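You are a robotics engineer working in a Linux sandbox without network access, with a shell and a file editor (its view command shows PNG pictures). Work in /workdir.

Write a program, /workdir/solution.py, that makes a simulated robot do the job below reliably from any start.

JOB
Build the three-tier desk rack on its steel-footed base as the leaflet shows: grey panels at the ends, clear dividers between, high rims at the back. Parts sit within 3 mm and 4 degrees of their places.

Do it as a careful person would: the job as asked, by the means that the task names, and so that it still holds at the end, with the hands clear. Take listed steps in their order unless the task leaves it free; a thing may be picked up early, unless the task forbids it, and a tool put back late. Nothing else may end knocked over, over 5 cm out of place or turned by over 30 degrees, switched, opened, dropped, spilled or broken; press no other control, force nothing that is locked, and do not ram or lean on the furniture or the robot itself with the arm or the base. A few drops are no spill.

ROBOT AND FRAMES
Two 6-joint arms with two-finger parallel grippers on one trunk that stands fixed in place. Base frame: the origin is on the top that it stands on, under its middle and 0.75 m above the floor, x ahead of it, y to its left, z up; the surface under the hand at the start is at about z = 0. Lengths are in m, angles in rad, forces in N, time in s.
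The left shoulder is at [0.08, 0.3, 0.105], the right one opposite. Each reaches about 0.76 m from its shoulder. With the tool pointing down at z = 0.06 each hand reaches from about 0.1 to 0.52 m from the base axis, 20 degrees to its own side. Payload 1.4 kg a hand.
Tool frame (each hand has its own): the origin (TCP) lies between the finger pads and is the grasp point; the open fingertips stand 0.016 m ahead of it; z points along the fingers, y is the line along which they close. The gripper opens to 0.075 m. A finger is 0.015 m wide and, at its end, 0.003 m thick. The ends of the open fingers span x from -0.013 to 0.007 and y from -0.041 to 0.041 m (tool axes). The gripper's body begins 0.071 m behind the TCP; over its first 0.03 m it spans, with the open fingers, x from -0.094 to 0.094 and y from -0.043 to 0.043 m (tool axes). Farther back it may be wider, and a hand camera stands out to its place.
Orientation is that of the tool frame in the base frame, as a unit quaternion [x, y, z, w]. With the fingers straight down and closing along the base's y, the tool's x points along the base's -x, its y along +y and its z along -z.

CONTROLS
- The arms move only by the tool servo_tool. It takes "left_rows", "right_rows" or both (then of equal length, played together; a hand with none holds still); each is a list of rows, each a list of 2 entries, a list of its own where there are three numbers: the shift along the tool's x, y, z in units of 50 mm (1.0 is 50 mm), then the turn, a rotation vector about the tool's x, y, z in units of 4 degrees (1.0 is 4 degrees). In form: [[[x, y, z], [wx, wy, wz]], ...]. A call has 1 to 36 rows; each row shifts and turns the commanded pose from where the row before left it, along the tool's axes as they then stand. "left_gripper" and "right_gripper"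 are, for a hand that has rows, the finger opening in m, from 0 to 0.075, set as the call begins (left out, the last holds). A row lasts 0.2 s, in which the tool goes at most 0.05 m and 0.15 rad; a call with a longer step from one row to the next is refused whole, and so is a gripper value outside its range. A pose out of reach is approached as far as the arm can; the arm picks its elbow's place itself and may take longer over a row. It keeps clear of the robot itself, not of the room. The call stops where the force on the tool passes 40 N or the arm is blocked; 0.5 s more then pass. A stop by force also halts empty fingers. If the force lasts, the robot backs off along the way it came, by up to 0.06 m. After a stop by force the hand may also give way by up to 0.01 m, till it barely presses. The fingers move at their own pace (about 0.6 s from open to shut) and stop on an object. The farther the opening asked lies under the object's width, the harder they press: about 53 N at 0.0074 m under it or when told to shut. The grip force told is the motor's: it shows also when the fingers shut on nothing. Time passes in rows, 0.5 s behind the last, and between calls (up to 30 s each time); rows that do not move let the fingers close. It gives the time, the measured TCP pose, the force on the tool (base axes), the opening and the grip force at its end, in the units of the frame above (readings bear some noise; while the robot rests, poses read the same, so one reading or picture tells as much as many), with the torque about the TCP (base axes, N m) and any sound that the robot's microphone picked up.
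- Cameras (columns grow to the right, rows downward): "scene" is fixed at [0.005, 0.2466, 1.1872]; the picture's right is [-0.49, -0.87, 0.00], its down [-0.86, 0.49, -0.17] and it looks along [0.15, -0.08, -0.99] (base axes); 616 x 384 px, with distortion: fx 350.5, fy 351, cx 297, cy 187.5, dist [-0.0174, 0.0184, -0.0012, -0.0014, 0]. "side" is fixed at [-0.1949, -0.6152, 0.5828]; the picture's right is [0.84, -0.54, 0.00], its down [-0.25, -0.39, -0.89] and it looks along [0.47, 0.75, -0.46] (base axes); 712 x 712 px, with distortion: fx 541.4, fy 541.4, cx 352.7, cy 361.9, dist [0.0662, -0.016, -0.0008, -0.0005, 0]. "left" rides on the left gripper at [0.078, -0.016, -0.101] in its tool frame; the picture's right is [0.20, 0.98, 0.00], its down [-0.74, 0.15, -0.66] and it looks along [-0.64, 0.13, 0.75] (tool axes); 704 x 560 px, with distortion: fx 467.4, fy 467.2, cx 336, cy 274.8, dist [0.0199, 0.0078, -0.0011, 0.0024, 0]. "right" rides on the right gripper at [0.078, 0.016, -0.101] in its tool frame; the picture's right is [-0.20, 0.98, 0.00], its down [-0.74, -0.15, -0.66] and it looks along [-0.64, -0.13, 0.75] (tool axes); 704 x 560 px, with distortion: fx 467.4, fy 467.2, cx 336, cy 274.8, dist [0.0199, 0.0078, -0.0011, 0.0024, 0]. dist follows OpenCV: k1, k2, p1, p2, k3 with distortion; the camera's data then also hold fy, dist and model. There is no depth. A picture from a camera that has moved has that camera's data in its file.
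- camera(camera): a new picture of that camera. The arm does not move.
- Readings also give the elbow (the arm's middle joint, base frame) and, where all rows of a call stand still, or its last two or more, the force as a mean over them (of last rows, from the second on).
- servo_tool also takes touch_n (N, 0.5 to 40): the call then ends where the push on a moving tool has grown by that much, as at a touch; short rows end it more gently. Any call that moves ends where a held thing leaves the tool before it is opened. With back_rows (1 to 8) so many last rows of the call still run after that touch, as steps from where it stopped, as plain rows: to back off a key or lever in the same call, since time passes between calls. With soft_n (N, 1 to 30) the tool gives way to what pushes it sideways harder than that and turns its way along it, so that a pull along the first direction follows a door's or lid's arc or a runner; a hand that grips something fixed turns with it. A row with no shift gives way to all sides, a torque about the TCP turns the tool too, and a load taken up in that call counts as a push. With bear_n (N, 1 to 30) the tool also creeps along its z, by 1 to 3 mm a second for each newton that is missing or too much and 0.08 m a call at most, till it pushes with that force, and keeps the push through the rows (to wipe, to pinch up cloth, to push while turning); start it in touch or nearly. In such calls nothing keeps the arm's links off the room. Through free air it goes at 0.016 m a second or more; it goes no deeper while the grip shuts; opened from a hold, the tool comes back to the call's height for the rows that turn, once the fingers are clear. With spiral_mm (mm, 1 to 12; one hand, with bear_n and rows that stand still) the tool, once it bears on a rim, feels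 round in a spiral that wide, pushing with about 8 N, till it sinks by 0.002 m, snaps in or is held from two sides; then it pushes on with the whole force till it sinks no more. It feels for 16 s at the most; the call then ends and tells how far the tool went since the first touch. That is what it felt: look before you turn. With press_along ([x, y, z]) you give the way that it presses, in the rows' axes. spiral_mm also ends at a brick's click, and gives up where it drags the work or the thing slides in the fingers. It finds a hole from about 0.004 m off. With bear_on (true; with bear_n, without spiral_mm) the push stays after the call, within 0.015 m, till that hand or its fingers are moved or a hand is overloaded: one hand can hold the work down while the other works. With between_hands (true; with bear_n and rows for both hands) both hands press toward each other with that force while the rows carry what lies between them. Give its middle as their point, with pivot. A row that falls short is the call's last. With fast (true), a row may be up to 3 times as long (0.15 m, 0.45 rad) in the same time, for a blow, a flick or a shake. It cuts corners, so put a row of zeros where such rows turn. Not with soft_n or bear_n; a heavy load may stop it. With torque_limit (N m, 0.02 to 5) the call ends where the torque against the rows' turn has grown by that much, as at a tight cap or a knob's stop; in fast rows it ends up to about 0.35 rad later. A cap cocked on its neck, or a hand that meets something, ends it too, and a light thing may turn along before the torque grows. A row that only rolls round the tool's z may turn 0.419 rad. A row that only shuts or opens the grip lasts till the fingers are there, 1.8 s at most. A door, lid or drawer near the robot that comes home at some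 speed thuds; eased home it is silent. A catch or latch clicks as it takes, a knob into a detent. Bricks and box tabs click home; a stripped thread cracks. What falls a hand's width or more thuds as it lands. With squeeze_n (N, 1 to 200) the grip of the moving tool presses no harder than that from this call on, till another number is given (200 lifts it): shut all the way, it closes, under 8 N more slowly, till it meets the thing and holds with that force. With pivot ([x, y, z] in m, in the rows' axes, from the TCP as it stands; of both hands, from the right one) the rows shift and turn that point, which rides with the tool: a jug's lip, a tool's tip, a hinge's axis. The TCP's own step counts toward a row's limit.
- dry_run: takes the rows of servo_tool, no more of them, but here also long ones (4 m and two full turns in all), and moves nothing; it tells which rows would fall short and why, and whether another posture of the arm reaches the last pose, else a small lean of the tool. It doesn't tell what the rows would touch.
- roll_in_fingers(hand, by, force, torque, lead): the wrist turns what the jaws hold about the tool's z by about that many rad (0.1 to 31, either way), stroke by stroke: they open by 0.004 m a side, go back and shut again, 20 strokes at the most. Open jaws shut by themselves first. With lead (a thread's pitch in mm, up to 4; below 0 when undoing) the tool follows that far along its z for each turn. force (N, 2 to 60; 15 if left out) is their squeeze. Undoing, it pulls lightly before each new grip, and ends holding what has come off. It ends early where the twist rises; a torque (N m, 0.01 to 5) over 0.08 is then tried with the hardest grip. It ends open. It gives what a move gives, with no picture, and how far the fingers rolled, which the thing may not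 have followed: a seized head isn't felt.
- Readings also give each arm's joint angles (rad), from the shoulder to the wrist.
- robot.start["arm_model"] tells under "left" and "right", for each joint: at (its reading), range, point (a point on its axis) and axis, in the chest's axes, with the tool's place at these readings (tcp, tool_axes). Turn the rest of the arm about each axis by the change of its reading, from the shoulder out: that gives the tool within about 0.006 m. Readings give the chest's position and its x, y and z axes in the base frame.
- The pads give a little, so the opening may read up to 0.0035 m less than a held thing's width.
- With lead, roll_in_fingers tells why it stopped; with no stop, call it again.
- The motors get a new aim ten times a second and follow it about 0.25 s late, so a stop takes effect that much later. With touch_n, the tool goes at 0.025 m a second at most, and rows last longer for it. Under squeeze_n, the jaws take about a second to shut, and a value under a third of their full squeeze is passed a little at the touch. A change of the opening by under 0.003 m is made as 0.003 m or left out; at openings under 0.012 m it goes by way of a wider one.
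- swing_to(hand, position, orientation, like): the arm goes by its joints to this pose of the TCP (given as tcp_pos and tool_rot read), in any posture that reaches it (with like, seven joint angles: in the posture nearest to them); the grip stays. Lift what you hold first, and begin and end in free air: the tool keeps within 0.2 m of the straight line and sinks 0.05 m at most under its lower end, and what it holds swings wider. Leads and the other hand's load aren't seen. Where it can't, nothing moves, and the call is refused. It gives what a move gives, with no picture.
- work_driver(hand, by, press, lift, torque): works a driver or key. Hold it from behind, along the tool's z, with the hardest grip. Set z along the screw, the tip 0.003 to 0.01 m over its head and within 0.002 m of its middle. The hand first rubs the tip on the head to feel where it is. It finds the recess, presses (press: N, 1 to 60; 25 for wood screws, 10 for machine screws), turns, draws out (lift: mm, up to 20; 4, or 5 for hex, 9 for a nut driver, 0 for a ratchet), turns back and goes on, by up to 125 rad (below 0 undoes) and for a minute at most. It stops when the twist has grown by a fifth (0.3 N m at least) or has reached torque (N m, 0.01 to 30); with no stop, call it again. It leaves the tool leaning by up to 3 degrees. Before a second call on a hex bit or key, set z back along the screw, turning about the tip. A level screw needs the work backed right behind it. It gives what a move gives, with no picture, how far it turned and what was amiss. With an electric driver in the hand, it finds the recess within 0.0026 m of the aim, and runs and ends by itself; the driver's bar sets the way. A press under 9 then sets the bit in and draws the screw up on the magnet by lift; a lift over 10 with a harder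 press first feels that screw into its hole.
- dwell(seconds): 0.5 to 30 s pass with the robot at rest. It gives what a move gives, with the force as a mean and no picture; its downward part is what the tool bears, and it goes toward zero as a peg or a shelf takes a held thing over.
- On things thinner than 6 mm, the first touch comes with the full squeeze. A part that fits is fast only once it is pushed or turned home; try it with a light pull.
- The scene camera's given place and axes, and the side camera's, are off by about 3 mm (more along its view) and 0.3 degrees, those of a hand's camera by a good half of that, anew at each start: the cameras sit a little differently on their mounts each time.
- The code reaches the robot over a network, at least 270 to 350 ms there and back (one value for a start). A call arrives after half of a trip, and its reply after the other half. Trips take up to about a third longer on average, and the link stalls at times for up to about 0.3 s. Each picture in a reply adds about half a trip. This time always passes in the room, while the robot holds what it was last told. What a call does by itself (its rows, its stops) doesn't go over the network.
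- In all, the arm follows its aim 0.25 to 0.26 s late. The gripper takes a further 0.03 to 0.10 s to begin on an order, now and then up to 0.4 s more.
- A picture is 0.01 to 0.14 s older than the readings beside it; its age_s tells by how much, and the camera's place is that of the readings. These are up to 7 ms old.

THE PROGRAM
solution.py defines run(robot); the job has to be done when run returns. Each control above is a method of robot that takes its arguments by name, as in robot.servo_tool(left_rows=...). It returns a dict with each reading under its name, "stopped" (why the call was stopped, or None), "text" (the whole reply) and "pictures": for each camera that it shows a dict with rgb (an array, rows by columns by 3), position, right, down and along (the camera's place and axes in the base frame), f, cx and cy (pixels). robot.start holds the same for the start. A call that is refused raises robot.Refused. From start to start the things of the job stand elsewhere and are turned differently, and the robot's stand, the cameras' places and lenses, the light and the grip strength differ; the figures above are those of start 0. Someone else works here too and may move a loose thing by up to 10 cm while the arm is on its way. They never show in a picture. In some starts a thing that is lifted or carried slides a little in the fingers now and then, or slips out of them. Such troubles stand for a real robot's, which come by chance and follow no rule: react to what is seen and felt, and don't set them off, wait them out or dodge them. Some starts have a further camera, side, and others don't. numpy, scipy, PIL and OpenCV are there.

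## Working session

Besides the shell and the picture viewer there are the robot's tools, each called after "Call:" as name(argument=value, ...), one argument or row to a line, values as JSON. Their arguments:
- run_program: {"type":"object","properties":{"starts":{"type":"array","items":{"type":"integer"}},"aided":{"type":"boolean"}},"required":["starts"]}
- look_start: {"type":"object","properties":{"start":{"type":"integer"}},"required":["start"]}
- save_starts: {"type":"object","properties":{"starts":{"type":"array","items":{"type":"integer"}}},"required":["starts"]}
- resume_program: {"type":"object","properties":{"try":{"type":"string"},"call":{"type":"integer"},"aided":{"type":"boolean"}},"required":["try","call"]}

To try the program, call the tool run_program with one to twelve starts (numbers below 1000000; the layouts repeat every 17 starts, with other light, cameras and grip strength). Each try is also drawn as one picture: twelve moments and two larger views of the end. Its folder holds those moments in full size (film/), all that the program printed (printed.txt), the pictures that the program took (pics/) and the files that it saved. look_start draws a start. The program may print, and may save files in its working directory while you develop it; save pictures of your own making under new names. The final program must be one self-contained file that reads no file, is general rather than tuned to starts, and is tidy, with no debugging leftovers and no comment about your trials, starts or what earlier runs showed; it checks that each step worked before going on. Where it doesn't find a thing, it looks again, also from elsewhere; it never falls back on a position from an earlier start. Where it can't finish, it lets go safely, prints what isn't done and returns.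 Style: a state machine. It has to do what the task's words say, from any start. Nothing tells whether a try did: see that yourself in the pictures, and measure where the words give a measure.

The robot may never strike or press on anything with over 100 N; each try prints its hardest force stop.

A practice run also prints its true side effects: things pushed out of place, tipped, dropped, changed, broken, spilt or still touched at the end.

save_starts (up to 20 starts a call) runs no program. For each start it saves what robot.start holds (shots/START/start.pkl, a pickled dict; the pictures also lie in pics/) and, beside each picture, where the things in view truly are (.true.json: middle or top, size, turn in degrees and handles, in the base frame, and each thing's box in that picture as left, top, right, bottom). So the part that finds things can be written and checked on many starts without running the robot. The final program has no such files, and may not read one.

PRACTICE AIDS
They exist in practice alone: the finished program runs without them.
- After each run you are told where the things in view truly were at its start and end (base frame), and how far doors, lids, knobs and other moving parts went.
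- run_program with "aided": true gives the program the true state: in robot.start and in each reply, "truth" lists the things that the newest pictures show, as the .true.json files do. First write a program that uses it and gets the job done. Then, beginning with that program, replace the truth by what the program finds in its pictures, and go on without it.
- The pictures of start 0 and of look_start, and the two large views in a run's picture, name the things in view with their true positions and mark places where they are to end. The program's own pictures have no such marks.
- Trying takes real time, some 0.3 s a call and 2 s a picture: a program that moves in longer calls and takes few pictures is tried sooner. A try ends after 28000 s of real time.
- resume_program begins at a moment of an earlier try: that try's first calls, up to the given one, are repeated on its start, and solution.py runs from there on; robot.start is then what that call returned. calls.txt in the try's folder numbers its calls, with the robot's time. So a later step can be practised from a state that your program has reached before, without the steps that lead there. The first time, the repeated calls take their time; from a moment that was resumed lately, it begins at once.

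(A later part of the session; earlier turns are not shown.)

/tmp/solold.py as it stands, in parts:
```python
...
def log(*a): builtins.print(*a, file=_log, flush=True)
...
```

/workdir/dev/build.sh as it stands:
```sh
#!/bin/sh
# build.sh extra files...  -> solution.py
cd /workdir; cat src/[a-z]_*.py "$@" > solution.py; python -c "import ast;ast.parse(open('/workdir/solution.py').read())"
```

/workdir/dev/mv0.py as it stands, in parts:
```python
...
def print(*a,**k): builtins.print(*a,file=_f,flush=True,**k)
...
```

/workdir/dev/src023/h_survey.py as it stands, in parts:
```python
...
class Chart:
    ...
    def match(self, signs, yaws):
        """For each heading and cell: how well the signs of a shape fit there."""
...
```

Call:
run_program(
  starts=[316,213,148,61],
  aided=true,
)

```text
start 316: the program ran to its end; ended at 1065 s after 378 calls; force stops 0; side effects: none; picture: runs/028_start316/film.png
truly, at the start (base frame, m): rack base middle [0.219, -0.094, 0.029], turned -177.0 degrees; grey end panel middle [0.293, -0.365, 0.055], turned -90.0 degrees; clear rack divider middle [0.293, -0.409, 0.055], turned -90.0 degrees; grey end panel middle [0.293, -0.453, 0.055], turned -90.0 degrees; black rack shelf middle [0.229, 0.175, 0.025], turned 96.0 degrees; grey end panel middle [0.293, -0.497, 0.055], turned -90.0 degrees; clear rack divider middle [0.293, -0.541, 0.055], turned -90.0 degrees; grey end panel middle [0.293, -0.585, 0.055], turned -90.0 degrees; black rack shelf middle [0.515, 0.083, 0.025], turned 90.0 degrees; leaflet middle [0.505, -0.498, 0.133], turned -100.0 degrees
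truly, at the end (base frame, m): rack base middle [0.213, -0.127, 0.029], turned -46.0 degrees; grey end panel middle [0.299, -0.216, 0.069], turned -46.0 degrees; clear rack divider middle [0.187, -0.102, 0.171], turned -46.0 degrees; grey end panel middle [0.299, -0.217, 0.171], turned -46.0 degrees; black rack shelf middle [0.212, -0.128, 0.237], turned -46.0 degrees; grey end panel middle [0.126, -0.038, 0.069], turned -46.0 degrees; clear rack divider middle [0.188, -0.102, 0.069], turned -46.0 degrees; grey end panel middle [0.126, -0.039, 0.171], turned -46.0 degrees; black rack shelf middle [0.213, -0.127, 0.135], turned -46.0 degrees; leaflet middle [0.505, -0.498, 0.133], turned -100.0 degrees
The rack is built.

start 213: the program ran to its end; ended at 1000 s after 340 calls; force stops 0; side effects: none; picture: runs/028_start213/film.png
truly, at the start (base frame, m): rack base middle [0.269, -0.122, 0.029], turned -91.0 degrees; grey end panel middle [0.293, -0.365, 0.055], turned -90.0 degrees; clear rack divider middle [0.293, -0.409, 0.055], turned -90.0 degrees; grey end panel middle [0.293, -0.453, 0.055], turned -90.0 degrees; black rack shelf middle [0.23, 0.251, 0.025], turned 94.0 degrees; grey end panel middle [0.293, -0.497, 0.055], turned -90.0 degrees; clear rack divider middle [0.293, -0.541, 0.055], turned -90.0 degrees; grey end panel middle [0.293, -0.585, 0.055], turned -90.0 degrees; black rack shelf middle [0.524, 0.223, 0.025], turned 49.0 degrees; leaflet middle [0.516, -0.359, 0.133], turned -70.0 degrees
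truly, at the end (base frame, m): rack base middle [0.23, -0.058, 0.029], turned -41.0 degrees; grey end panel middle [0.324, -0.138, 0.171], turned -41.0 degrees; clear rack divider middle [0.203, -0.034, 0.069], turned -41.0 degrees; grey end panel middle [0.136, 0.024, 0.069], turned -41.0 degrees; black rack shelf middle [0.23, -0.057, 0.237], turned -41.0 degrees; grey end panel middle [0.324, -0.139, 0.069], turned -41.0 degrees; clear rack divider middle [0.203, -0.034, 0.171], turned -41.0 degrees; grey end panel middle [0.136, 0.024, 0.171], turned -41.0 degrees; black rack shelf middle [0.23, -0.057, 0.135], turned -41.0 degrees; leaflet middle [0.516, -0.359, 0.133], turned -70.0 degrees
The rack is built.

start 148: the program ran to its end; ended at 841 s after 295 calls; force stops 0; side effects: none; picture: runs/028_start148/film.png
truly, at the start (base frame, m): rack base middle [0.24, 0.037, 0.029], turned 57.0 degrees; grey end panel middle [0.293, -0.165, 0.055], turned -90.0 degrees; clear rack divider middle [0.293, -0.209, 0.055], turned -90.0 degrees; grey end panel middle [0.293, -0.253, 0.055], turned -90.0 degrees; black rack shelf middle [0.211, 0.426, 0.025], turned -95.0 degrees; grey end panel middle [0.293, -0.297, 0.055], turned -90.0 degrees; clear rack divider middle [0.293, -0.341, 0.055], turned -90.0 degrees; grey end panel middle [0.293, -0.385, 0.055], turned -90.0 degrees; black rack shelf middle [0.525, 0.437, 0.025], turned 126.0 degrees; leaflet middle [0.618, -0.143, 0.133], turned -87.0 degrees
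truly, at the end (base frame, m): rack base middle [0.241, 0.038, 0.029], turned 127.0 degrees; grey end panel middle [0.165, 0.136, 0.171], turned -53.0 degrees; clear rack divider middle [0.262, 0.008, 0.171], turned -53.0 degrees; grey end panel middle [0.316, -0.062, 0.171], turned -53.0 degrees; black rack shelf middle [0.24, 0.037, 0.237], turned 127.0 degrees; grey end panel middle [0.316, -0.061, 0.069], turned -53.0 degrees; clear rack divider middle [0.263, 0.009, 0.069], turned -53.0 degrees; grey end panel middle [0.166, 0.136, 0.069], turned -53.0 degrees; black rack shelf middle [0.241, 0.037, 0.135], turned 127.0 degrees; leaflet middle [0.618, -0.143, 0.133], turned -87.0 degrees
The rack is built.

start 61: the program ran to its end; ended at 992 s after 347 calls; force stops 0; side effects: none; picture: runs/028_start61/film.png
truly, at the start (base frame, m): rack base middle [0.219, -0.094, 0.029], turned -177.0 degrees; grey end panel middle [0.293, -0.365, 0.055], turned -90.0 degrees; clear rack divider middle [0.293, -0.409, 0.055], turned -90.0 degrees; grey end panel middle [0.293, -0.453, 0.055], turned -90.0 degrees; black rack shelf middle [0.229, 0.175, 0.025], turned 96.0 degrees; grey end panel middle [0.293, -0.497, 0.055], turned -90.0 degrees; clear rack divider middle [0.293, -0.541, 0.055], turned -90.0 degrees; grey end panel middle [0.293, -0.585, 0.055], turned -90.0 degrees; black rack shelf middle [0.515, 0.083, 0.025], turned 90.0 degrees; leaflet middle [0.505, -0.498, 0.133], turned -100.0 degrees
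truly, at the end (base frame, m): rack base middle [0.209, -0.101, 0.029], turned -38.0 degrees; grey end panel middle [0.307, -0.177, 0.069], turned -38.0 degrees; clear rack divider middle [0.181, -0.078, 0.171], turned -38.0 degrees; grey end panel middle [0.307, -0.177, 0.171], turned -38.0 degrees; black rack shelf middle [0.21, -0.1, 0.237], turned -38.0 degrees; grey end panel middle [0.112, -0.025, 0.069], turned -38.0 degrees; clear rack divider middle [0.181, -0.079, 0.069], turned -38.0 degrees; grey end panel middle [0.112, -0.024, 0.171], turned -38.0 degrees; black rack shelf middle [0.21, -0.101, 0.135], turned -38.0 degrees; leaflet middle [0.505, -0.498, 0.133], turned -100.0 degrees
The rack is built.
```

```bash
cd /workdir; python3 - <<'EOF'
import glob,re
for f in sorted(glob.glob('runs/028_start*/log.txt')):
    print(f); on=False; st=''; buf=[]
    for l in open(f):
        if l.startswith('== '):
            st=l.split()[1]
            if st=='provoke': on=True; print('  provoke',l.split()[2])
            if st in('choose',): on=False
        if on and '-> off' in l:
            m=re.match(r'\s+-> off \[(.*?)\|.*true (.*)',l); print('     ',st,m[1],m[2].strip()[:50])
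        if on and re.match(r'\s+#\d+ t\d+ ',l): print('        move',re.sub(r'at \[.*?\] ','',l.strip())[:130])
EOF
```

```text
runs/028_start148/log.txt
  provoke -1
        move #161 t503 l n6 miss [  0.7  -1.4   8.0 | -1.07 -0.91 -0.06] dq [ -3 -13 -14   4   7   0] F [-1.3, 0.2, 3.3] w 0.0058
      provoke  -2.9   1.8   0.4  ([-4.2, -0.6, 0.0], 'yaw', 0.0, 'tilt', 0)
      provoke  -3.2   1.3   0.7  ([-4.2, -0.6, 0.0], 'yaw', 0.0, 'tilt', 0)
        move #164 t510 l n2 miss [  0.0   0.8   1.3 | -0.10 -0.16  0.06] dq [ 0 -5  0  2  2  0] F [2.4, -4.3, 0.2] w 0.0058
      straighten   0.7   0.5   1.2  ([-0.0, 0.0, 0.0], 'yaw', 0.0, 'tilt', 0)
      straighten   0.4   0.4   1.0  ([-0.0, 0.0, 0.0], 'yaw', 0.0, 'tilt', 0)
        move #169 t521 l n13 miss [  1.4  -2.0   1.5 | -1.01 -0.43  0.01] dq [  2  -8   6 -17  -1  -1] F [-2.5, 4.2, -4.2] w 0.0276
      check  -0.1   0.0   0.3  ([-0.0, 0.0, 0.0], 'yaw', 0.0, 'tilt', 0)
  provoke -1
        move #278 t799 l n6 miss [  3.8  -0.9  11.0 | -1.51 -1.95  0.08] dq [ -1 -11 -17 -11  18 -12] F [0.3, 1.4, 4.2] w 0.0058
      provoke  -3.6   1.5   0.9  ([-2.2, 0.4, -0.0], 'yaw', 0.0, 'tilt', 0)
      provoke  -3.5   1.5   0.9  ([-3.0, 1.0, -0.0], 'yaw', 0.0, 'tilt', 0)
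        move #281 t805 l n2 miss [ -1.5   3.2   1.5 | -0.06 -0.06 -0.10] dq [  0 -11   3   7  -1  -1] F [1.0, -2.1, 2.0] w 0.0058
      straighten   3.4   1.1   1.5  ([1.4, 0.2, -0.0], 'yaw', 0.0, 'tilt', 0)
      straighten   2.6   1.1   1.0  ([1.4, 0.2, -0.0], 'yaw', 0.0, 'tilt', 0)
        move #284 t810 l n2 miss [ -1.1   2.7   1.4 |  0.07  0.06  0.02] dq [ 0 -6 -2 10  0  1] F [0.4, 3.5, -6.3] w 0.0058
      straighten   3.2   1.3   1.8  ([2.0, 1.0, 1.0], 'yaw', 0.0, 'tilt', 0)
      straighten   3.0   1.3   1.6  ([2.6, 1.8, 1.0], 'yaw', 0.0, 'tilt', 0)
        move #287 t815 l n2 miss [ -0.3   1.7   0.3 |  0.18 -0.02  0.05] dq [ 0 -3  0  6  2  0] F [0.5, 3.0, -6.0] w 0.0058
      straighten   1.8   1.3   2.1  ([2.0, 1.0, 1.0], 'yaw', 0.0, 'tilt', 0)
      straighten   1.8   1.2   2.0  ([2.0, 1.0, 1.0], 'yaw', 0.0, 'tilt', 0)
        move #292 t826 l n13 miss [  0.4  -1.5   2.1 | -0.81 -0.13  0.14] dq [  1  -3   1 -11  -1   4] F [-1.1, 2.9, -5.3] w 0.0276
      check  -0.1   0.1   1.1  ([0.6, 0.8, -0.0], 'yaw', 0.0, 'tilt', 0)
runs/028_start213/log.txt
  provoke 1
        move #174 t572 l n7 miss [  0.2  -3.9  10.8 | -1.94 -0.82  0.04] dq [ -2 -17 -14  -5  -2   6] F [0.4, -0.2, 5.2] w 0.0058
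      provoke   2.9  -0.2  -0.7  ([2.1, -0.9, 0.0], 'yaw', 0.0, 'tilt', 0)
      provoke   3.1  -0.3  -0.3  ([2.1, -0.9, 0.0], 'yaw', 0.0, 'tilt', 0)
        move #177 t578 l n2 miss [  0.9  -0.6   1.8 | -0.21 -0.07 -0.04] dq [ 2  1 -7  2 -2 -2] F [1.0, -4.1, -0.9] w 0.0058
      straighten   0.8  -0.1   1.3  ([0.0, -0.0, 0.0], 'yaw', 0.0, 'tilt', 0)
      straighten   0.6   0.3   0.5  ([0.0, -0.0, 0.0], 'yaw', 0.0, 'tilt', 0)
        move #182 t587 l n13 miss [  1.1  -2.2   2.5 | -0.59 -0.42 -0.05] dq [-1  0 -7 -6  1  0] F [-2.7, 4.5, -3.8] w 0.0275
      check   0.1   0.2   0.4  ([0.0, -0.0, 0.0], 'yaw', 0.0, 'tilt', 0)
  provoke 1
        move #328 t968 l n7 miss [ -0.2  -2.2  13.1 | -2.41 -1.04  0.04] dq [ -1 -17 -17 -11  -1   5] F [0.2, 0.0, 5.0] w 0.0058
      provoke   2.1   0.6  -0.9  ([2.1, -0.9, 0.0], 'yaw', 0.0, 'tilt', 0)
      provoke   1.8   0.9  -0.5  ([2.1, -0.9, 0.0], 'yaw', 0.0, 'tilt', 0)
        move #331 t973 l n2 miss [ -0.2   1.6   2.6 | -0.07  0.08  0.24] dq [  2  -1 -10  12   0   3] F [1.2, -4.3, 0.7] w 0.0058
      straighten  -1.0   2.1   1.9  ([0.8, 0.7, 1.0], 'yaw', 0.0, 'tilt', 0)
      straighten  -1.3   2.0   0.6  ([-0.0, 0.0, 1.0], 'yaw', 0.0, 'tilt', 0)
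        move #336 t983 l n13 miss [ -0.3  -1.8   0.7 | -0.58 -0.12 -0.13] dq [ -2  -5   9 -13  -3   2] F [-3.0, 4.2, -6.4] w 0.0275
      check   0.2   0.7   0.2  ([-0.0, 0.0, 0.0], 'yaw', 0.0, 'tilt', 0)
runs/028_start316/log.txt
  provoke 1
        move #201 t610 l n6 miss [  1.4  -3.4  11.1 | -2.08 -0.37  0.08] dq [  3 -15 -15  -6  -7   2] F [-2.2, 1.5, 4.4] w 0.0056
      provoke   4.6  -0.2  -0.0  ([5.0, -0.6, 0.0], 'yaw', 0.0, 'tilt', 0)
      provoke   4.6   0.1   0.4  ([5.0, -0.6, 0.0], 'yaw', 0.0, 'tilt', 0)
        move #204 t614 l n2 miss [  0.0   0.3   2.4 | -0.27 -0.22 -0.13] dq [ 0 -6  0 -1  1 -3] F [1.7, -6.3, 1.6] w 0.0056
      straighten  -0.2   0.1   0.9  ([0.7, -0.7, 0.0], 'yaw', 0.0, 'tilt', 0)
      straighten  -0.1   0.1   0.8  ([0.7, -0.7, 0.0], 'yaw', 0.0, 'tilt', 0)
        move #209 t623 l n13 miss [  1.0  -1.6   2.0 | -0.74 -0.21 -0.06] dq [  2  -4   1 -11  -2  -2] F [-2.0, 6.0, -5.1] w 0.0276
      check  -0.1   0.1  -0.1  ([-0.0, -0.0, 0.0], 'yaw', 0.0, 'tilt', 0)
  provoke -1
        move #363 t1025 l n6 miss [  0.6  -2.4  12.6 | -2.88 -0.68  0.02] dq [  2 -23  -1 -27  -5   2] F [0.3, 2.9, 3.3] w 0.0056
      provoke  -4.8  -1.5  -0.3  ([-3.5, -0.8, -0.0], 'yaw', 0.0, 'tilt', 0)
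      provoke  -4.7  -2.3   0.6  ([-3.5, -0.8, -0.0], 'yaw', 0.0, 'tilt', 0)
      provoke  -4.5  -1.7   0.7  ([-3.5, -0.8, -0.0], 'yaw', 0.0, 'tilt', 0)
      provoke  -4.5  -1.6   0.4  ([-3.5, -0.8, -0.0], 'yaw', 0.0, 'tilt', 0)
        move #368 t1036 l n2 miss [  0.0   1.2   2.3 |  0.08 -0.34  0.04] dq [-2 -1 -8  8  6 -2] F [-1.0, 6.0, -7.0] w 0.0056
      straighten  -0.2  -1.4   1.7  ([0.0, -1.4, -0.0], 'yaw', 0.0, 'tilt', 1)
      straighten  -0.8  -2.0   0.9  ([0.0, -1.4, -0.0], 'yaw', 0.0, 'tilt', 1)
      straighten  -0.7  -1.8   1.0  ([0.0, -1.4, 1.0], 'yaw', 0.0, 'tilt', 1)
      straighten  -0.8  -1.7   0.8  ([0.0, -1.4, 1.0], 'yaw', 0.0, 'tilt', 1)
        move #375 t1049 l n8 miss [  1.2  -2.9   2.2 | -1.03 -0.52  0.05] dq [ -1  -8  13 -26   3   0] F [-1.7, 5.8, -6.4] w 0.0276
      check   0.0  -0.1   0.3  ([0.0, -1.4, -0.0], 'yaw', 0.0, 'tilt', 0)
runs/028_start61/log.txt
  provoke -1
        move #186 t574 l n6 miss [  2.2  -4.8  11.3 | -2.50 -0.22  0.45] dq [  6 -14 -18  -8 -10   7] F [2.4, -2.1, 6.6] w 0.0058
      provoke  -3.0  -0.0   0.2  ([-2.2, -0.4, 0.0], 'yaw', 0.0, 'tilt', 0)
      provoke  -2.7  -0.1   0.4  ([-2.2, -0.4, 0.0], 'yaw', 0.0, 'tilt', 0)
        move #189 t579 l n2 miss [ -1.0   1.7   1.3 | -0.18  0.10  0.22] dq [ 0 -9  5  2 -1  5] F [-1.6, 5.5, -4.2] w 0.0058
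      straighten  -0.8   0.2   1.1  ([-1.6, -1.2, 0.0], 'yaw', 0.0, 'tilt', 0)
      straighten  -1.3  -0.1   0.7  ([-1.6, -1.2, 0.0], 'yaw', 0.0, 'tilt', 0)
        move #192 t585 l n2 miss [ -1.0   1.0   0.3 | -0.02  0.10  0.07] dq [-1 -4  4  2 -1  3] F [-0.8, 6.2, -4.4] w 0.0058
      straighten  -0.5  -0.4   1.1  ([-0.8, -0.6, 0.0], 'yaw', 0.0, 'tilt', 1)
      straighten  -0.7  -0.4   0.9  ([-0.8, -0.6, 0.0], 'yaw', 0.0, 'tilt', 1)
        move #197 t595 l n13 miss [  1.3   0.2   0.1 | -0.13 -0.31 -0.06] dq [ 2 -4  7 -8  3 -4] F [-2.6, 4.9, -5.3] w 0.0277
      check   0.1   0.3   0.1  ([-0.0, 0.0, 0.0], 'yaw', 0.0, 'tilt', 0)
  provoke 1
        move #336 t962 l n6 miss [ -1.4  -2.8  12.8 | -3.05 -0.52  0.21] dq [ -3 -22  -7 -20  -3  12] F [-2.1, 1.9, 0.8] w 0.0056
      provoke   2.9   0.0  -0.2  ([2.8, -0.3, -0.0], 'yaw', 0.0, 'tilt', 0)
      provoke   3.2  -0.4   0.7  ([2.8, -0.3, -0.0], 'yaw', 0.0, 'tilt', 0)
        move #339 t967 l n2 miss [ -0.8   1.9   2.2 | -0.02  0.09  0.10] dq [ 0 -3 -6 11  0  2] F [-0.1, -5.1, 0.9] w 0.0056
      straighten  -0.9   0.5   3.5  ([-0.6, 0.8, 1.0], 'yaw', 0.0, 'tilt', 1)
      straighten  -0.9  -0.1   2.2  ([-0.6, 0.8, 1.0], 'yaw', 0.0, 'tilt', 1)
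        move #344 t976 l n10 miss [  0.1   1.3   2.6 | -0.28 -0.14 -0.06] dq [ 2 -4 -4  2 -1 -3] F [-1.3, 5.0, -7.8] w 0.0275
      check   0.5   0.6   0.7  ([-0.6, 0.8, -0.0], 'yaw', 0.0, 'tilt', 0)
```

```bash
cd /workdir; dev/build.sh; cp -r src dev/src029; md5sum solution.py; awk 'length>100' solution.py | wc -l; grep -nE "open\(|pickle|truth|import os|log\(" solution.py | head; diff <(cat dev/src023/[a-z]_*.py) solution.py
```

```text
930a0704fd2cd2b501a8eb010c19edf3  solution.py
0
337:        self.log = cv2.GaussianBlur(np.log(smooth + 15), (0, 0), 0.5)
1921c1921
< UNSURE, MOST_TRIES, MOST_ATTEMPTS = 0.0045, 4, 14
---
> UNSURE, UPRIGHT, MOST_TRIES, MOST_ATTEMPTS = 0.0045, 0.0012, 4, 14
2244c2244
<             return self.release
---
>             return self.straighten if thing.shape is SHELF else self.release
2249a2250,2260
> 
>     def straighten(self):
>         """A tier leans when its shelf is pushed sideways, and may stay so: draws it upright."""
>         move = self.move
>         for _ in range(3):
>             along, across, height = move.misses().mean(0)
>             if abs(along) < UPRIGHT:
>                 break
>             move.arm.glide(*self.held_at(height - 0.001, (0, across)), rest=2, free=False)
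>             self.observe()
>         return self.release
```

Call:
run_program(
  starts=[324,325,326,327,328,329,330,331,332,333,334,335],
  aided=false,
)

```text
start 324: the program ran to its end; ended at 852 s after 293 calls; force stops 0; side effects: none; picture: runs/029_start324/film.png
truly, at the start (base frame, m): rack base middle [0.213, 0.114, 0.029], turned -79.0 degrees; grey end panel middle [0.243, -0.115, 0.055], turned -90.0 degrees; clear rack divider middle [0.243, -0.159, 0.055], turned -90.0 degrees; grey end panel middle [0.243, -0.203, 0.055], turned -90.0 degrees; black rack shelf middle [0.156, 0.528, 0.025], turned -83.0 degrees; grey end panel middle [0.243, -0.247, 0.055], turned -90.0 degrees; clear rack divider middle [0.243, -0.291, 0.055], turned -90.0 degrees; grey end panel middle [0.243, -0.335, 0.055], turned -90.0 degrees; black rack shelf middle [0.467, 0.403, 0.025], turned -91.0 degrees; leaflet middle [0.53, -0.068, 0.133], turned -101.0 degrees
truly, at the end (base frame, m): rack base middle [0.224, 0.05, 0.029], turned 144.0 degrees; grey end panel middle [0.124, 0.123, 0.171], turned -36.0 degrees; clear rack divider middle [0.254, 0.029, 0.171], turned -36.0 degrees; grey end panel middle [0.325, -0.023, 0.171], turned -36.0 degrees; black rack shelf middle [0.225, 0.05, 0.135], turned 144.0 degrees; grey end panel middle [0.125, 0.124, 0.069], turned -36.0 degrees; clear rack divider middle [0.253, 0.029, 0.069], turned -36.0 degrees; grey end panel middle [0.324, -0.023, 0.069], turned -36.0 degrees; black rack shelf middle [0.225, 0.05, 0.237], turned 144.0 degrees; leaflet middle [0.53, -0.068, 0.133], turned -101.0 degrees
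The rack is built.

start 325: the program ran to its end; ended at 914 s after 340 calls; force stops 0; side effects: none; picture: runs/029_start325/film.png
truly, at the start (base frame, m): rack base middle [0.233, 0.358, 0.029], turned -84.0 degrees; grey end panel middle [0.293, 0.135, 0.055], turned -90.0 degrees; clear rack divider middle [0.293, 0.091, 0.055], turned -90.0 degrees; grey end panel middle [0.293, 0.047, 0.055], turned -90.0 degrees; black rack shelf middle [0.184, 0.707, 0.025], turned -76.0 degrees; grey end panel middle [0.293, 0.003, 0.055], turned -90.0 degrees; clear rack divider middle [0.293, -0.041, 0.055], turned -90.0 degrees; grey end panel middle [0.293, -0.085, 0.055], turned -90.0 degrees; black rack shelf middle [0.544, 0.551, 0.025], turned -142.0 degrees; leaflet middle [0.627, 0.13, 0.133], turned -90.0 degrees
truly, at the end (base frame, m): rack base middle [0.35, 0.23, 0.029], turned -28.0 degrees; grey end panel middle [0.241, 0.288, 0.069], turned -28.0 degrees; clear rack divider middle [0.319, 0.247, 0.171], turned -28.0 degrees; grey end panel middle [0.241, 0.288, 0.171], turned -28.0 degrees; black rack shelf middle [0.351, 0.23, 0.135], turned -28.0 degrees; grey end panel middle [0.461, 0.173, 0.171], turned -28.0 degrees; clear rack divider middle [0.319, 0.247, 0.069], turned -28.0 degrees; grey end panel middle [0.46, 0.172, 0.069], turned -28.0 degrees; black rack shelf middle [0.351, 0.23, 0.237], turned -27.0 degrees; leaflet middle [0.627, 0.13, 0.133], turned -90.0 degrees
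The rack is built.

start 326: the program ran to its end; ended at 717 s after 157 calls; force stops 0; side effects: none; picture: runs/029_start326/film.png
truly, at the start (base frame, m): rack base middle [0.295, 0.242, 0.029], turned 136.0 degrees; grey end panel middle [0.293, 0.035, 0.055], turned -90.0 degrees; clear rack divider middle [0.293, -0.009, 0.055], turned -90.0 degrees; grey end panel middle [0.293, -0.053, 0.055], turned -90.0 degrees; black rack shelf middle [0.152, 0.574, 0.025], turned -45.0 degrees; grey end panel middle [0.293, -0.097, 0.055], turned -90.0 degrees; clear rack divider middle [0.293, -0.141, 0.055], turned -90.0 degrees; grey end panel middle [0.293, -0.185, 0.055], turned -90.0 degrees; black rack shelf middle [0.429, 0.627, 0.025], turned -104.0 degrees; leaflet middle [0.584, -0.049, 0.133], turned -94.0 degrees
truly, at the end (base frame, m): rack base middle [0.295, 0.242, 0.029], turned 136.0 degrees; grey end panel middle [0.293, 0.035, 0.055], turned -90.0 degrees; clear rack divider middle [0.293, -0.009, 0.055], turned -90.0 degrees; grey end panel middle [0.293, -0.053, 0.055], turned -90.0 degrees; black rack shelf middle [0.152, 0.574, 0.025], turned -45.0 degrees; grey end panel middle [0.293, -0.097, 0.055], turned -90.0 degrees; clear rack divider middle [0.293, -0.141, 0.055], turned -90.0 degrees; grey end panel middle [0.293, -0.185, 0.055], turned -90.0 degrees; black rack shelf middle [0.422, 0.714, 0.025], turned -106.0 degrees
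Setback in grasp: the fingers missed the base
Setback in grasp: the fingers missed the base
Setback in grasp: the fingers missed the base
Setback in grasp: the fingers missed the base
Setback in grasp: the fingers missed the base
Setback in grasp: the fingers missed the base
Setback in grasp: the fingers missed the base
Not done; not in place: base, shelf, shelf, grey panel, clear divider, grey panel, grey panel, clear divider, grey panel

start 327: the program ran to its end; ended at 803 s after 290 calls; force stops 0; side effects: none; picture: runs/029_start327/film.png
truly, at the start (base frame, m): rack base middle [0.243, 0.134, 0.029], turned -70.0 degrees; grey end panel middle [0.243, -0.115, 0.055], turned -90.0 degrees; clear rack divider middle [0.243, -0.159, 0.055], turned -90.0 degrees; grey end panel middle [0.243, -0.203, 0.055], turned -90.0 degrees; black rack shelf middle [0.162, 0.561, 0.025], turned 132.0 degrees; grey end panel middle [0.243, -0.247, 0.055], turned -90.0 degrees; clear rack divider middle [0.243, -0.291, 0.055], turned -90.0 degrees; grey end panel middle [0.243, -0.335, 0.055], turned -90.0 degrees; black rack shelf middle [0.475, 0.388, 0.025], turned 88.0 degrees; leaflet middle [0.517, -0.102, 0.133], turned -94.0 degrees
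truly, at the end (base frame, m): rack base middle [0.241, 0.015, 0.029], turned -26.0 degrees; grey end panel middle [0.353, -0.038, 0.171], turned -26.0 degrees; clear rack divider middle [0.208, 0.031, 0.171], turned -26.0 degrees; grey end panel middle [0.129, 0.069, 0.171], turned -26.0 degrees; black rack shelf middle [0.241, 0.016, 0.237], turned -25.0 degrees; grey end panel middle [0.353, -0.038, 0.069], turned -26.0 degrees; clear rack divider middle [0.208, 0.031, 0.069], turned -26.0 degrees; grey end panel middle [0.129, 0.069, 0.069], turned -26.0 degrees; black rack shelf middle [0.241, 0.015, 0.135], turned -26.0 degrees; leaflet middle [0.517, -0.102, 0.133], turned -94.0 degrees
The rack is built.

start 328: the program ran to its end; ended at 947 s after 342 calls; force stops 0; side effects: none; picture: runs/029_start328/film.png
truly, at the start (base frame, m): rack base middle [0.25, 0.034, 0.029], turned 82.0 degrees; grey end panel middle [0.293, -0.165, 0.055], turned -90.0 degrees; clear rack divider middle [0.293, -0.209, 0.055], turned -90.0 degrees; grey end panel middle [0.293, -0.253, 0.055], turned -90.0 degrees; black rack shelf middle [0.185, 0.385, 0.025], turned -91.0 degrees; grey end panel middle [0.293, -0.297, 0.055], turned -90.0 degrees; clear rack divider middle [0.293, -0.341, 0.055], turned -90.0 degrees; grey end panel middle [0.293, -0.385, 0.055], turned -90.0 degrees; black rack shelf middle [0.482, 0.365, 0.025], turned 87.0 degrees; leaflet middle [0.539, -0.212, 0.133], turned -85.0 degrees
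truly, at the end (base frame, m): rack base middle [0.234, 0.031, 0.029], turned -36.0 degrees; grey end panel middle [0.134, 0.104, 0.171], turned -36.0 degrees; clear rack divider middle [0.205, 0.053, 0.171], turned -36.0 degrees; grey end panel middle [0.335, -0.04, 0.171], turned -36.0 degrees; black rack shelf middle [0.235, 0.032, 0.237], turned -36.0 degrees; grey end panel middle [0.335, -0.041, 0.069], turned -36.0 degrees; clear rack divider middle [0.205, 0.052, 0.069], turned -36.0 degrees; black rack shelf middle [0.235, 0.032, 0.135], turned -36.0 degrees; leaflet middle [0.539, -0.212, 0.133], turned -85.0 degrees
Setback in approach: the shelf is not where it was
The rack is built.

start 329: the simulator could not run this start; take another

start 330: the program ran to its end; ended at 952 s after 356 calls; force stops 0; side effects: none; picture: runs/029_start330/film.png
truly, at the start (base frame, m): rack base middle [0.262, 0.348, 0.029], turned 73.0 degrees; grey end panel middle [0.293, 0.135, 0.055], turned -90.0 degrees; clear rack divider middle [0.293, 0.091, 0.055], turned -90.0 degrees; grey end panel middle [0.293, 0.047, 0.055], turned -90.0 degrees; black rack shelf middle [0.132, 0.702, 0.025], turned -103.0 degrees; grey end panel middle [0.293, 0.003, 0.055], turned -90.0 degrees; clear rack divider middle [0.293, -0.041, 0.055], turned -90.0 degrees; grey end panel middle [0.293, -0.085, 0.055], turned -90.0 degrees; black rack shelf middle [0.426, 0.724, 0.025], turned -167.0 degrees; leaflet middle [0.57, 0.053, 0.133], turned -102.0 degrees
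truly, at the end (base frame, m): rack base middle [0.323, 0.238, 0.029], turned -20.0 degrees; grey end panel middle [0.206, 0.281, 0.069], turned -20.0 degrees; clear rack divider middle [0.289, 0.251, 0.069], turned -20.0 degrees; grey end panel middle [0.207, 0.281, 0.171], turned -20.0 degrees; black rack shelf middle [0.323, 0.24, 0.237], turned -20.0 degrees; grey end panel middle [0.44, 0.197, 0.069], turned -20.0 degrees; clear rack divider middle [0.289, 0.252, 0.171], turned -20.0 degrees; grey end panel middle [0.44, 0.198, 0.171], turned -20.0 degrees; black rack shelf middle [0.323, 0.239, 0.135], turned -20.0 degrees; leaflet middle [0.57, 0.053, 0.133], turned -102.0 degrees
The rack is built.

start 331: the program ran to its end; ended at 938 s after 339 calls; force stops 0; side effects: none; picture: runs/029_start331/film.png
truly, at the start (base frame, m): rack base middle [0.225, 0.201, 0.029], turned 82.0 degrees; grey end panel middle [0.243, -0.065, 0.055], turned -90.0 degrees; clear rack divider middle [0.243, -0.109, 0.055], turned -90.0 degrees; grey end panel middle [0.243, -0.153, 0.055], turned -90.0 degrees; black rack shelf middle [0.162, 0.569, 0.025], turned 79.0 degrees; grey end panel middle [0.243, -0.197, 0.055], turned -90.0 degrees; clear rack divider middle [0.243, -0.241, 0.055], turned -90.0 degrees; grey end panel middle [0.243, -0.285, 0.055], turned -90.0 degrees; black rack shelf middle [0.416, 0.496, 0.025], turned 163.0 degrees; leaflet middle [0.515, -0.176, 0.133], turned -79.0 degrees
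truly, at the end (base frame, m): rack base middle [0.283, 0.109, 0.029], turned -1.0 degrees; grey end panel middle [0.407, 0.108, 0.069], turned 179.0 degrees; clear rack divider middle [0.247, 0.109, 0.171], turned -1.0 degrees; grey end panel middle [0.407, 0.107, 0.171], turned -1.0 degrees; black rack shelf middle [0.283, 0.109, 0.135], turned -1.0 degrees; grey end panel middle [0.159, 0.11, 0.171], turned -1.0 degrees; clear rack divider middle [0.247, 0.109, 0.069], turned -1.0 degrees; grey end panel middle [0.159, 0.11, 0.069], turned -1.0 degrees; black rack shelf middle [0.283, 0.108, 0.237], turned -1.0 degrees; leaflet middle [0.515, -0.176, 0.133], turned -79.0 degrees
The rack is built.

start 332: the program ran to its end; ended at 1029 s after 337 calls; force stops 0; side effects: none; picture: runs/029_start332/film.png
truly, at the start (base frame, m): rack base middle [0.269, -0.122, 0.029], turned -91.0 degrees; grey end panel middle [0.293, -0.365, 0.055], turned -90.0 degrees; clear rack divider middle [0.293, -0.409, 0.055], turned -90.0 degrees; grey end panel middle [0.293, -0.453, 0.055], turned -90.0 degrees; black rack shelf middle [0.23, 0.251, 0.025], turned 94.0 degrees; grey end panel middle [0.293, -0.497, 0.055], turned -90.0 degrees; clear rack divider middle [0.293, -0.541, 0.055], turned -90.0 degrees; grey end panel middle [0.293, -0.585, 0.055], turned -90.0 degrees; black rack shelf middle [0.524, 0.223, 0.025], turned 49.0 degrees; leaflet middle [0.516, -0.359, 0.133], turned -70.0 degrees
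truly, at the end (base frame, m): rack base middle [0.253, -0.029, 0.029], turned -26.0 degrees; grey end panel middle [0.364, -0.084, 0.069], turned -26.0 degrees; grey end panel middle [0.142, 0.027, 0.069], turned -26.0 degrees; black rack shelf middle [0.253, -0.029, 0.237], turned -26.0 degrees; grey end panel middle [0.143, 0.027, 0.171], turned -26.0 degrees; clear rack divider middle [0.221, -0.013, 0.069], turned -26.0 degrees; grey end panel middle [0.365, -0.084, 0.171], turned -26.0 degrees; black rack shelf middle [0.254, -0.028, 0.135], turned -26.0 degrees; leaflet middle [0.516, -0.359, 0.133], turned -70.0 degrees
Setback in seat: the right arm stopped: out of reach
The rack is built.

start 333: the program ran to its end; ended at 984 s after 357 calls; force stops 0; side effects: none; picture: runs/029_start333/film.png
truly, at the start (base frame, m): rack base middle [0.219, -0.094, 0.029], turned -177.0 degrees; grey end panel middle [0.293, -0.365, 0.055], turned -90.0 degrees; clear rack divider middle [0.293, -0.409, 0.055], turned -90.0 degrees; grey end panel middle [0.293, -0.453, 0.055], turned -90.0 degrees; black rack shelf middle [0.229, 0.175, 0.025], turned 96.0 degrees; grey end panel middle [0.293, -0.497, 0.055], turned -90.0 degrees; clear rack divider middle [0.293, -0.541, 0.055], turned -90.0 degrees; grey end panel middle [0.293, -0.585, 0.055], turned -90.0 degrees; black rack shelf middle [0.515, 0.083, 0.025], turned 90.0 degrees; leaflet middle [0.505, -0.498, 0.133], turned -100.0 degrees
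truly, at the end (base frame, m): rack base middle [0.217, -0.117, 0.029], turned -41.0 degrees; grey end panel middle [0.124, -0.035, 0.069], turned -41.0 degrees; grey end panel middle [0.124, -0.035, 0.171], turned -41.0 degrees; black rack shelf middle [0.217, -0.117, 0.237], turned -41.0 degrees; grey end panel middle [0.31, -0.199, 0.171], turned -41.0 degrees; black rack shelf middle [0.217, -0.117, 0.135], turned -41.0 degrees; leaflet middle [0.505, -0.498, 0.133], turned -100.0 degrees
The rack is built.

start 334: the program ran to its end; ended at 1113 s after 388 calls; force stops 0; side effects: none; picture: runs/029_start334/film.png
truly, at the start (base frame, m): rack base middle [0.283, 0.21, 0.029], turned -147.0 degrees; grey end panel middle [0.293, 0.035, 0.055], turned -90.0 degrees; clear rack divider middle [0.293, -0.009, 0.055], turned -90.0 degrees; grey end panel middle [0.293, -0.053, 0.055], turned -90.0 degrees; black rack shelf middle [0.147, 0.53, 0.025], turned -29.0 degrees; grey end panel middle [0.293, -0.097, 0.055], turned -90.0 degrees; clear rack divider middle [0.293, -0.141, 0.055], turned -90.0 degrees; grey end panel middle [0.293, -0.185, 0.055], turned -90.0 degrees; black rack shelf middle [0.426, 0.547, 0.025], turned -102.0 degrees; leaflet middle [0.58, -0.06, 0.133], turned -94.0 degrees
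truly, at the end (base frame, m): rack base middle [0.303, 0.178, 0.029], turned 146.0 degrees; grey end panel middle [0.2, 0.247, 0.171], turned -34.0 degrees; clear rack divider middle [0.332, 0.158, 0.069], turned -34.0 degrees; grey end panel middle [0.405, 0.108, 0.171], turned -34.0 degrees; black rack shelf middle [0.302, 0.178, 0.237], turned 146.0 degrees; grey end panel middle [0.2, 0.248, 0.069], turned -34.0 degrees; clear rack divider middle [0.333, 0.158, 0.171], turned -34.0 degrees; grey end panel middle [0.405, 0.108, 0.069], turned -34.0 degrees; black rack shelf middle [0.302, 0.178, 0.135], turned 146.0 degrees
Setback in grasp: the shelf has left the fingers
Setback in approach: the shelf is not where it was
The rack is built.

start 335: the program ran to its end; ended at 817 s after 291 calls; force stops 0; side effects: none; picture: runs/029_start335/film.png
truly, at the start (base frame, m): rack base middle [0.24, 0.037, 0.029], turned 57.0 degrees; grey end panel middle [0.293, -0.165, 0.055], turned -90.0 degrees; clear rack divider middle [0.293, -0.209, 0.055], turned -90.0 degrees; grey end panel middle [0.293, -0.253, 0.055], turned -90.0 degrees; black rack shelf middle [0.211, 0.426, 0.025], turned -95.0 degrees; grey end panel middle [0.293, -0.297, 0.055], turned -90.0 degrees; clear rack divider middle [0.293, -0.341, 0.055], turned -90.0 degrees; grey end panel middle [0.293, -0.385, 0.055], turned -90.0 degrees; black rack shelf middle [0.525, 0.437, 0.025], turned 126.0 degrees; leaflet middle [0.618, -0.143, 0.133], turned -87.0 degrees
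truly, at the end (base frame, m): rack base middle [0.283, 0.013, 0.029], turned 145.0 degrees; grey end panel middle [0.181, 0.083, 0.171], turned -35.0 degrees; clear rack divider middle [0.312, -0.008, 0.171], turned -35.0 degrees; grey end panel middle [0.181, 0.084, 0.069], turned -35.0 degrees; black rack shelf middle [0.283, 0.012, 0.237], turned 145.0 degrees; grey end panel middle [0.385, -0.059, 0.069], turned -35.0 degrees; clear rack divider middle [0.313, -0.008, 0.069], turned -35.0 degrees; grey end panel middle [0.385, -0.058, 0.171], turned -35.0 degrees; black rack shelf middle [0.283, 0.013, 0.135], turned 145.0 degrees; leaflet middle [0.618, -0.143, 0.133], turned -87.0 degrees
The rack is built.
```

View /workdir/runs/029_start326/film.png

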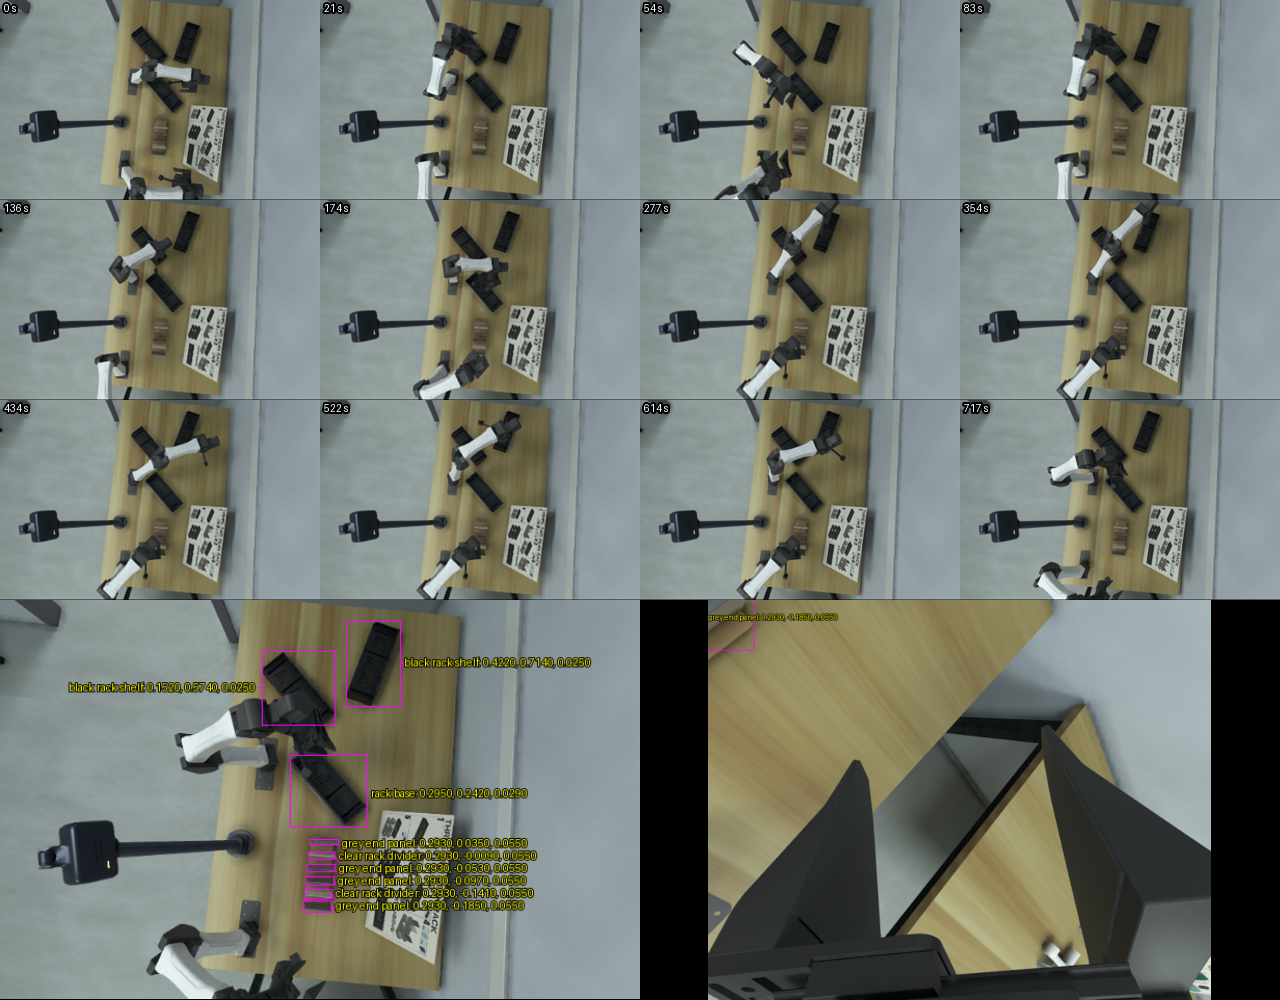

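```bash
cd /workdir; cat runs/029_start326/calls.txt | awk '{printf "%s:%s:%s ", $1,$2,substr($4,1,3)}'; echo; ls runs/029_start326/pics | grep png | tr '\n' ' '
```

```text
1:1.0:swi 2:3.6:ser 3:4.7:swi 4:7.3:ser 5:13.8:ser 6:20.3:ser 7:20.6:cam 8:21.2:cam 9:27.8:ser 10:33.7:ser 11:34.1:cam 12:34.7:cam 13:53.8:ser 14:54.2:cam 15:60.2:ser 16:60.6:cam 17:67.7:ser 18:68.1:cam 19:71.8:ser 20:72.1:cam 21:78.3:ser 22:78.6:cam 23:83.3:ser 24:83.6:cam 25:110.2:ser 26:110.6:cam 27:118.0:ser 28:118.3:cam 29:126.3:ser 30:126.6:cam 31:135.6:ser 32:136.0:cam 33:143.9:ser 34:144.2:cam 35:151.4:ser 36:151.7:cam 37:159.5:ser 38:159.9:cam 39:173.6:ser 40:176.6:ser 41:176.9:cam 42:212.1:ser 43:212.5:cam 44:217.8:ser 45:218.1:cam 46:222.0:ser 47:222.4:cam 48:225.4:ser 49:226.8:ser 50:227.2:cam 51:230.2:ser 52:231.9:ser 53:235.5:ser 54:240.8:ser 55:241.1:cam 56:241.6:cam 57:242.2:cam 58:276.7:ser 59:277.1:cam 60:280.4:ser 61:280.7:cam 62:284.0:ser 63:285.5:ser 64:285.9:cam 65:289.0:ser 66:290.8:ser 67:294.5:ser 68:300.7:ser 69:301.0:cam 70:301.5:cam 71:302.1:cam 72:337.5:ser 73:337.8:cam 74:341.1:ser 75:341.4:cam 76:344.3:ser 77:344.7:cam 78:347.8:ser 79:349.4:ser 80:353.1:ser 81:354.4:cam 82:354.9:cam 83:355.5:cam 84:375.2:ser 85:375.5:cam 86:376.1:cam 87:376.6:cam 88:411.6:ser 89:411.9:cam 90:415.2:ser 91:415.5:cam 92:418.4:ser 93:419.9:ser 94:421.3:ser 95:421.7:cam 96:424.8:ser 97:426.4:ser 98:430.1:ser 99:433.9:ser 100:434.2:cam 101:434.7:cam 102:435.2:cam 103:468.2:ser 104:468.6:cam 105:471.9:ser 106:472.3:cam 107:475.4:ser 108:476.8:ser 109:477.2:cam 110:480.4:ser 111:482.0:ser 112:485.7:ser 113:490.4:ser 114:490.7:cam 115:491.3:cam 116:491.8:cam 117:521.8:ser 118:522.2:cam 119:522.7:cam 120:523.3:cam 121:558.3:ser 122:558.6:cam 123:562.1:ser 124:562.4:cam 125:565.5:ser 126:567.0:ser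 127:567.4:cam 128:570.1:ser 129:571.6:ser 130:573.6:ser 131:575.2:ser 132:578.9:ser 133:584.5:ser 134:584.9:cam 135:585.4:cam 136:586.0:cam 137:613.8:ser 138:614.1:cam 139:614.7:cam 140:615.2:cam 141:649.1:ser 142:649.4:cam 143:652.8:ser 144:653.1:cam 145:656.2:ser 146:657.7:ser 147:658.0:cam 148:660.7:ser 149:662.7:ser 150:664.4:ser 151:668.0:ser 152:672.8:ser 153:673.2:cam 154:673.7:cam 155:674.3:cam 156:708.5:ser 157:716.6:ser 
000_left.png 000_right.png 000_scene.png 000_side.png 010_scene.png 011_side.png 016_scene.png 017_side.png 020_left.png 023_left.png 026_left.png 028_right.png 031_right.png 034_right.png 037_left.png 040_left.png 043_left.png 046_left.png 049_left.png 051_left.png 054_left.png 059_right.png 062_left.png 064_left.png 066_left.png 070_left.png 076_scene.png 077_side.png 078_left.png 081_left.png 083_left.png 086_left.png 092_scene.png 093_side.png 094_left.png 097_left.png 099_left.png 101_left.png 105_scene.png 106_side.png 107_left.png 110_scene.png 111_side.png 112_left.png 115_left.png 117_left.png 121_left.png 127_scene.png 128_side.png 129_left.png 132_left.png 134_left.png 137_left.png 142_scene.png 143_side.png 144_left.png 147_scene.png 148_side.png 149_left.png 152_left.png 154_left.png 157_left.png 164_scene.png 165_side.png 166_left.png 168_scene.png 169_side.png 170_left.png 173_left.png 175_left.png 178_left.png 184_scene.png 185_side.png 186_left.png 
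```

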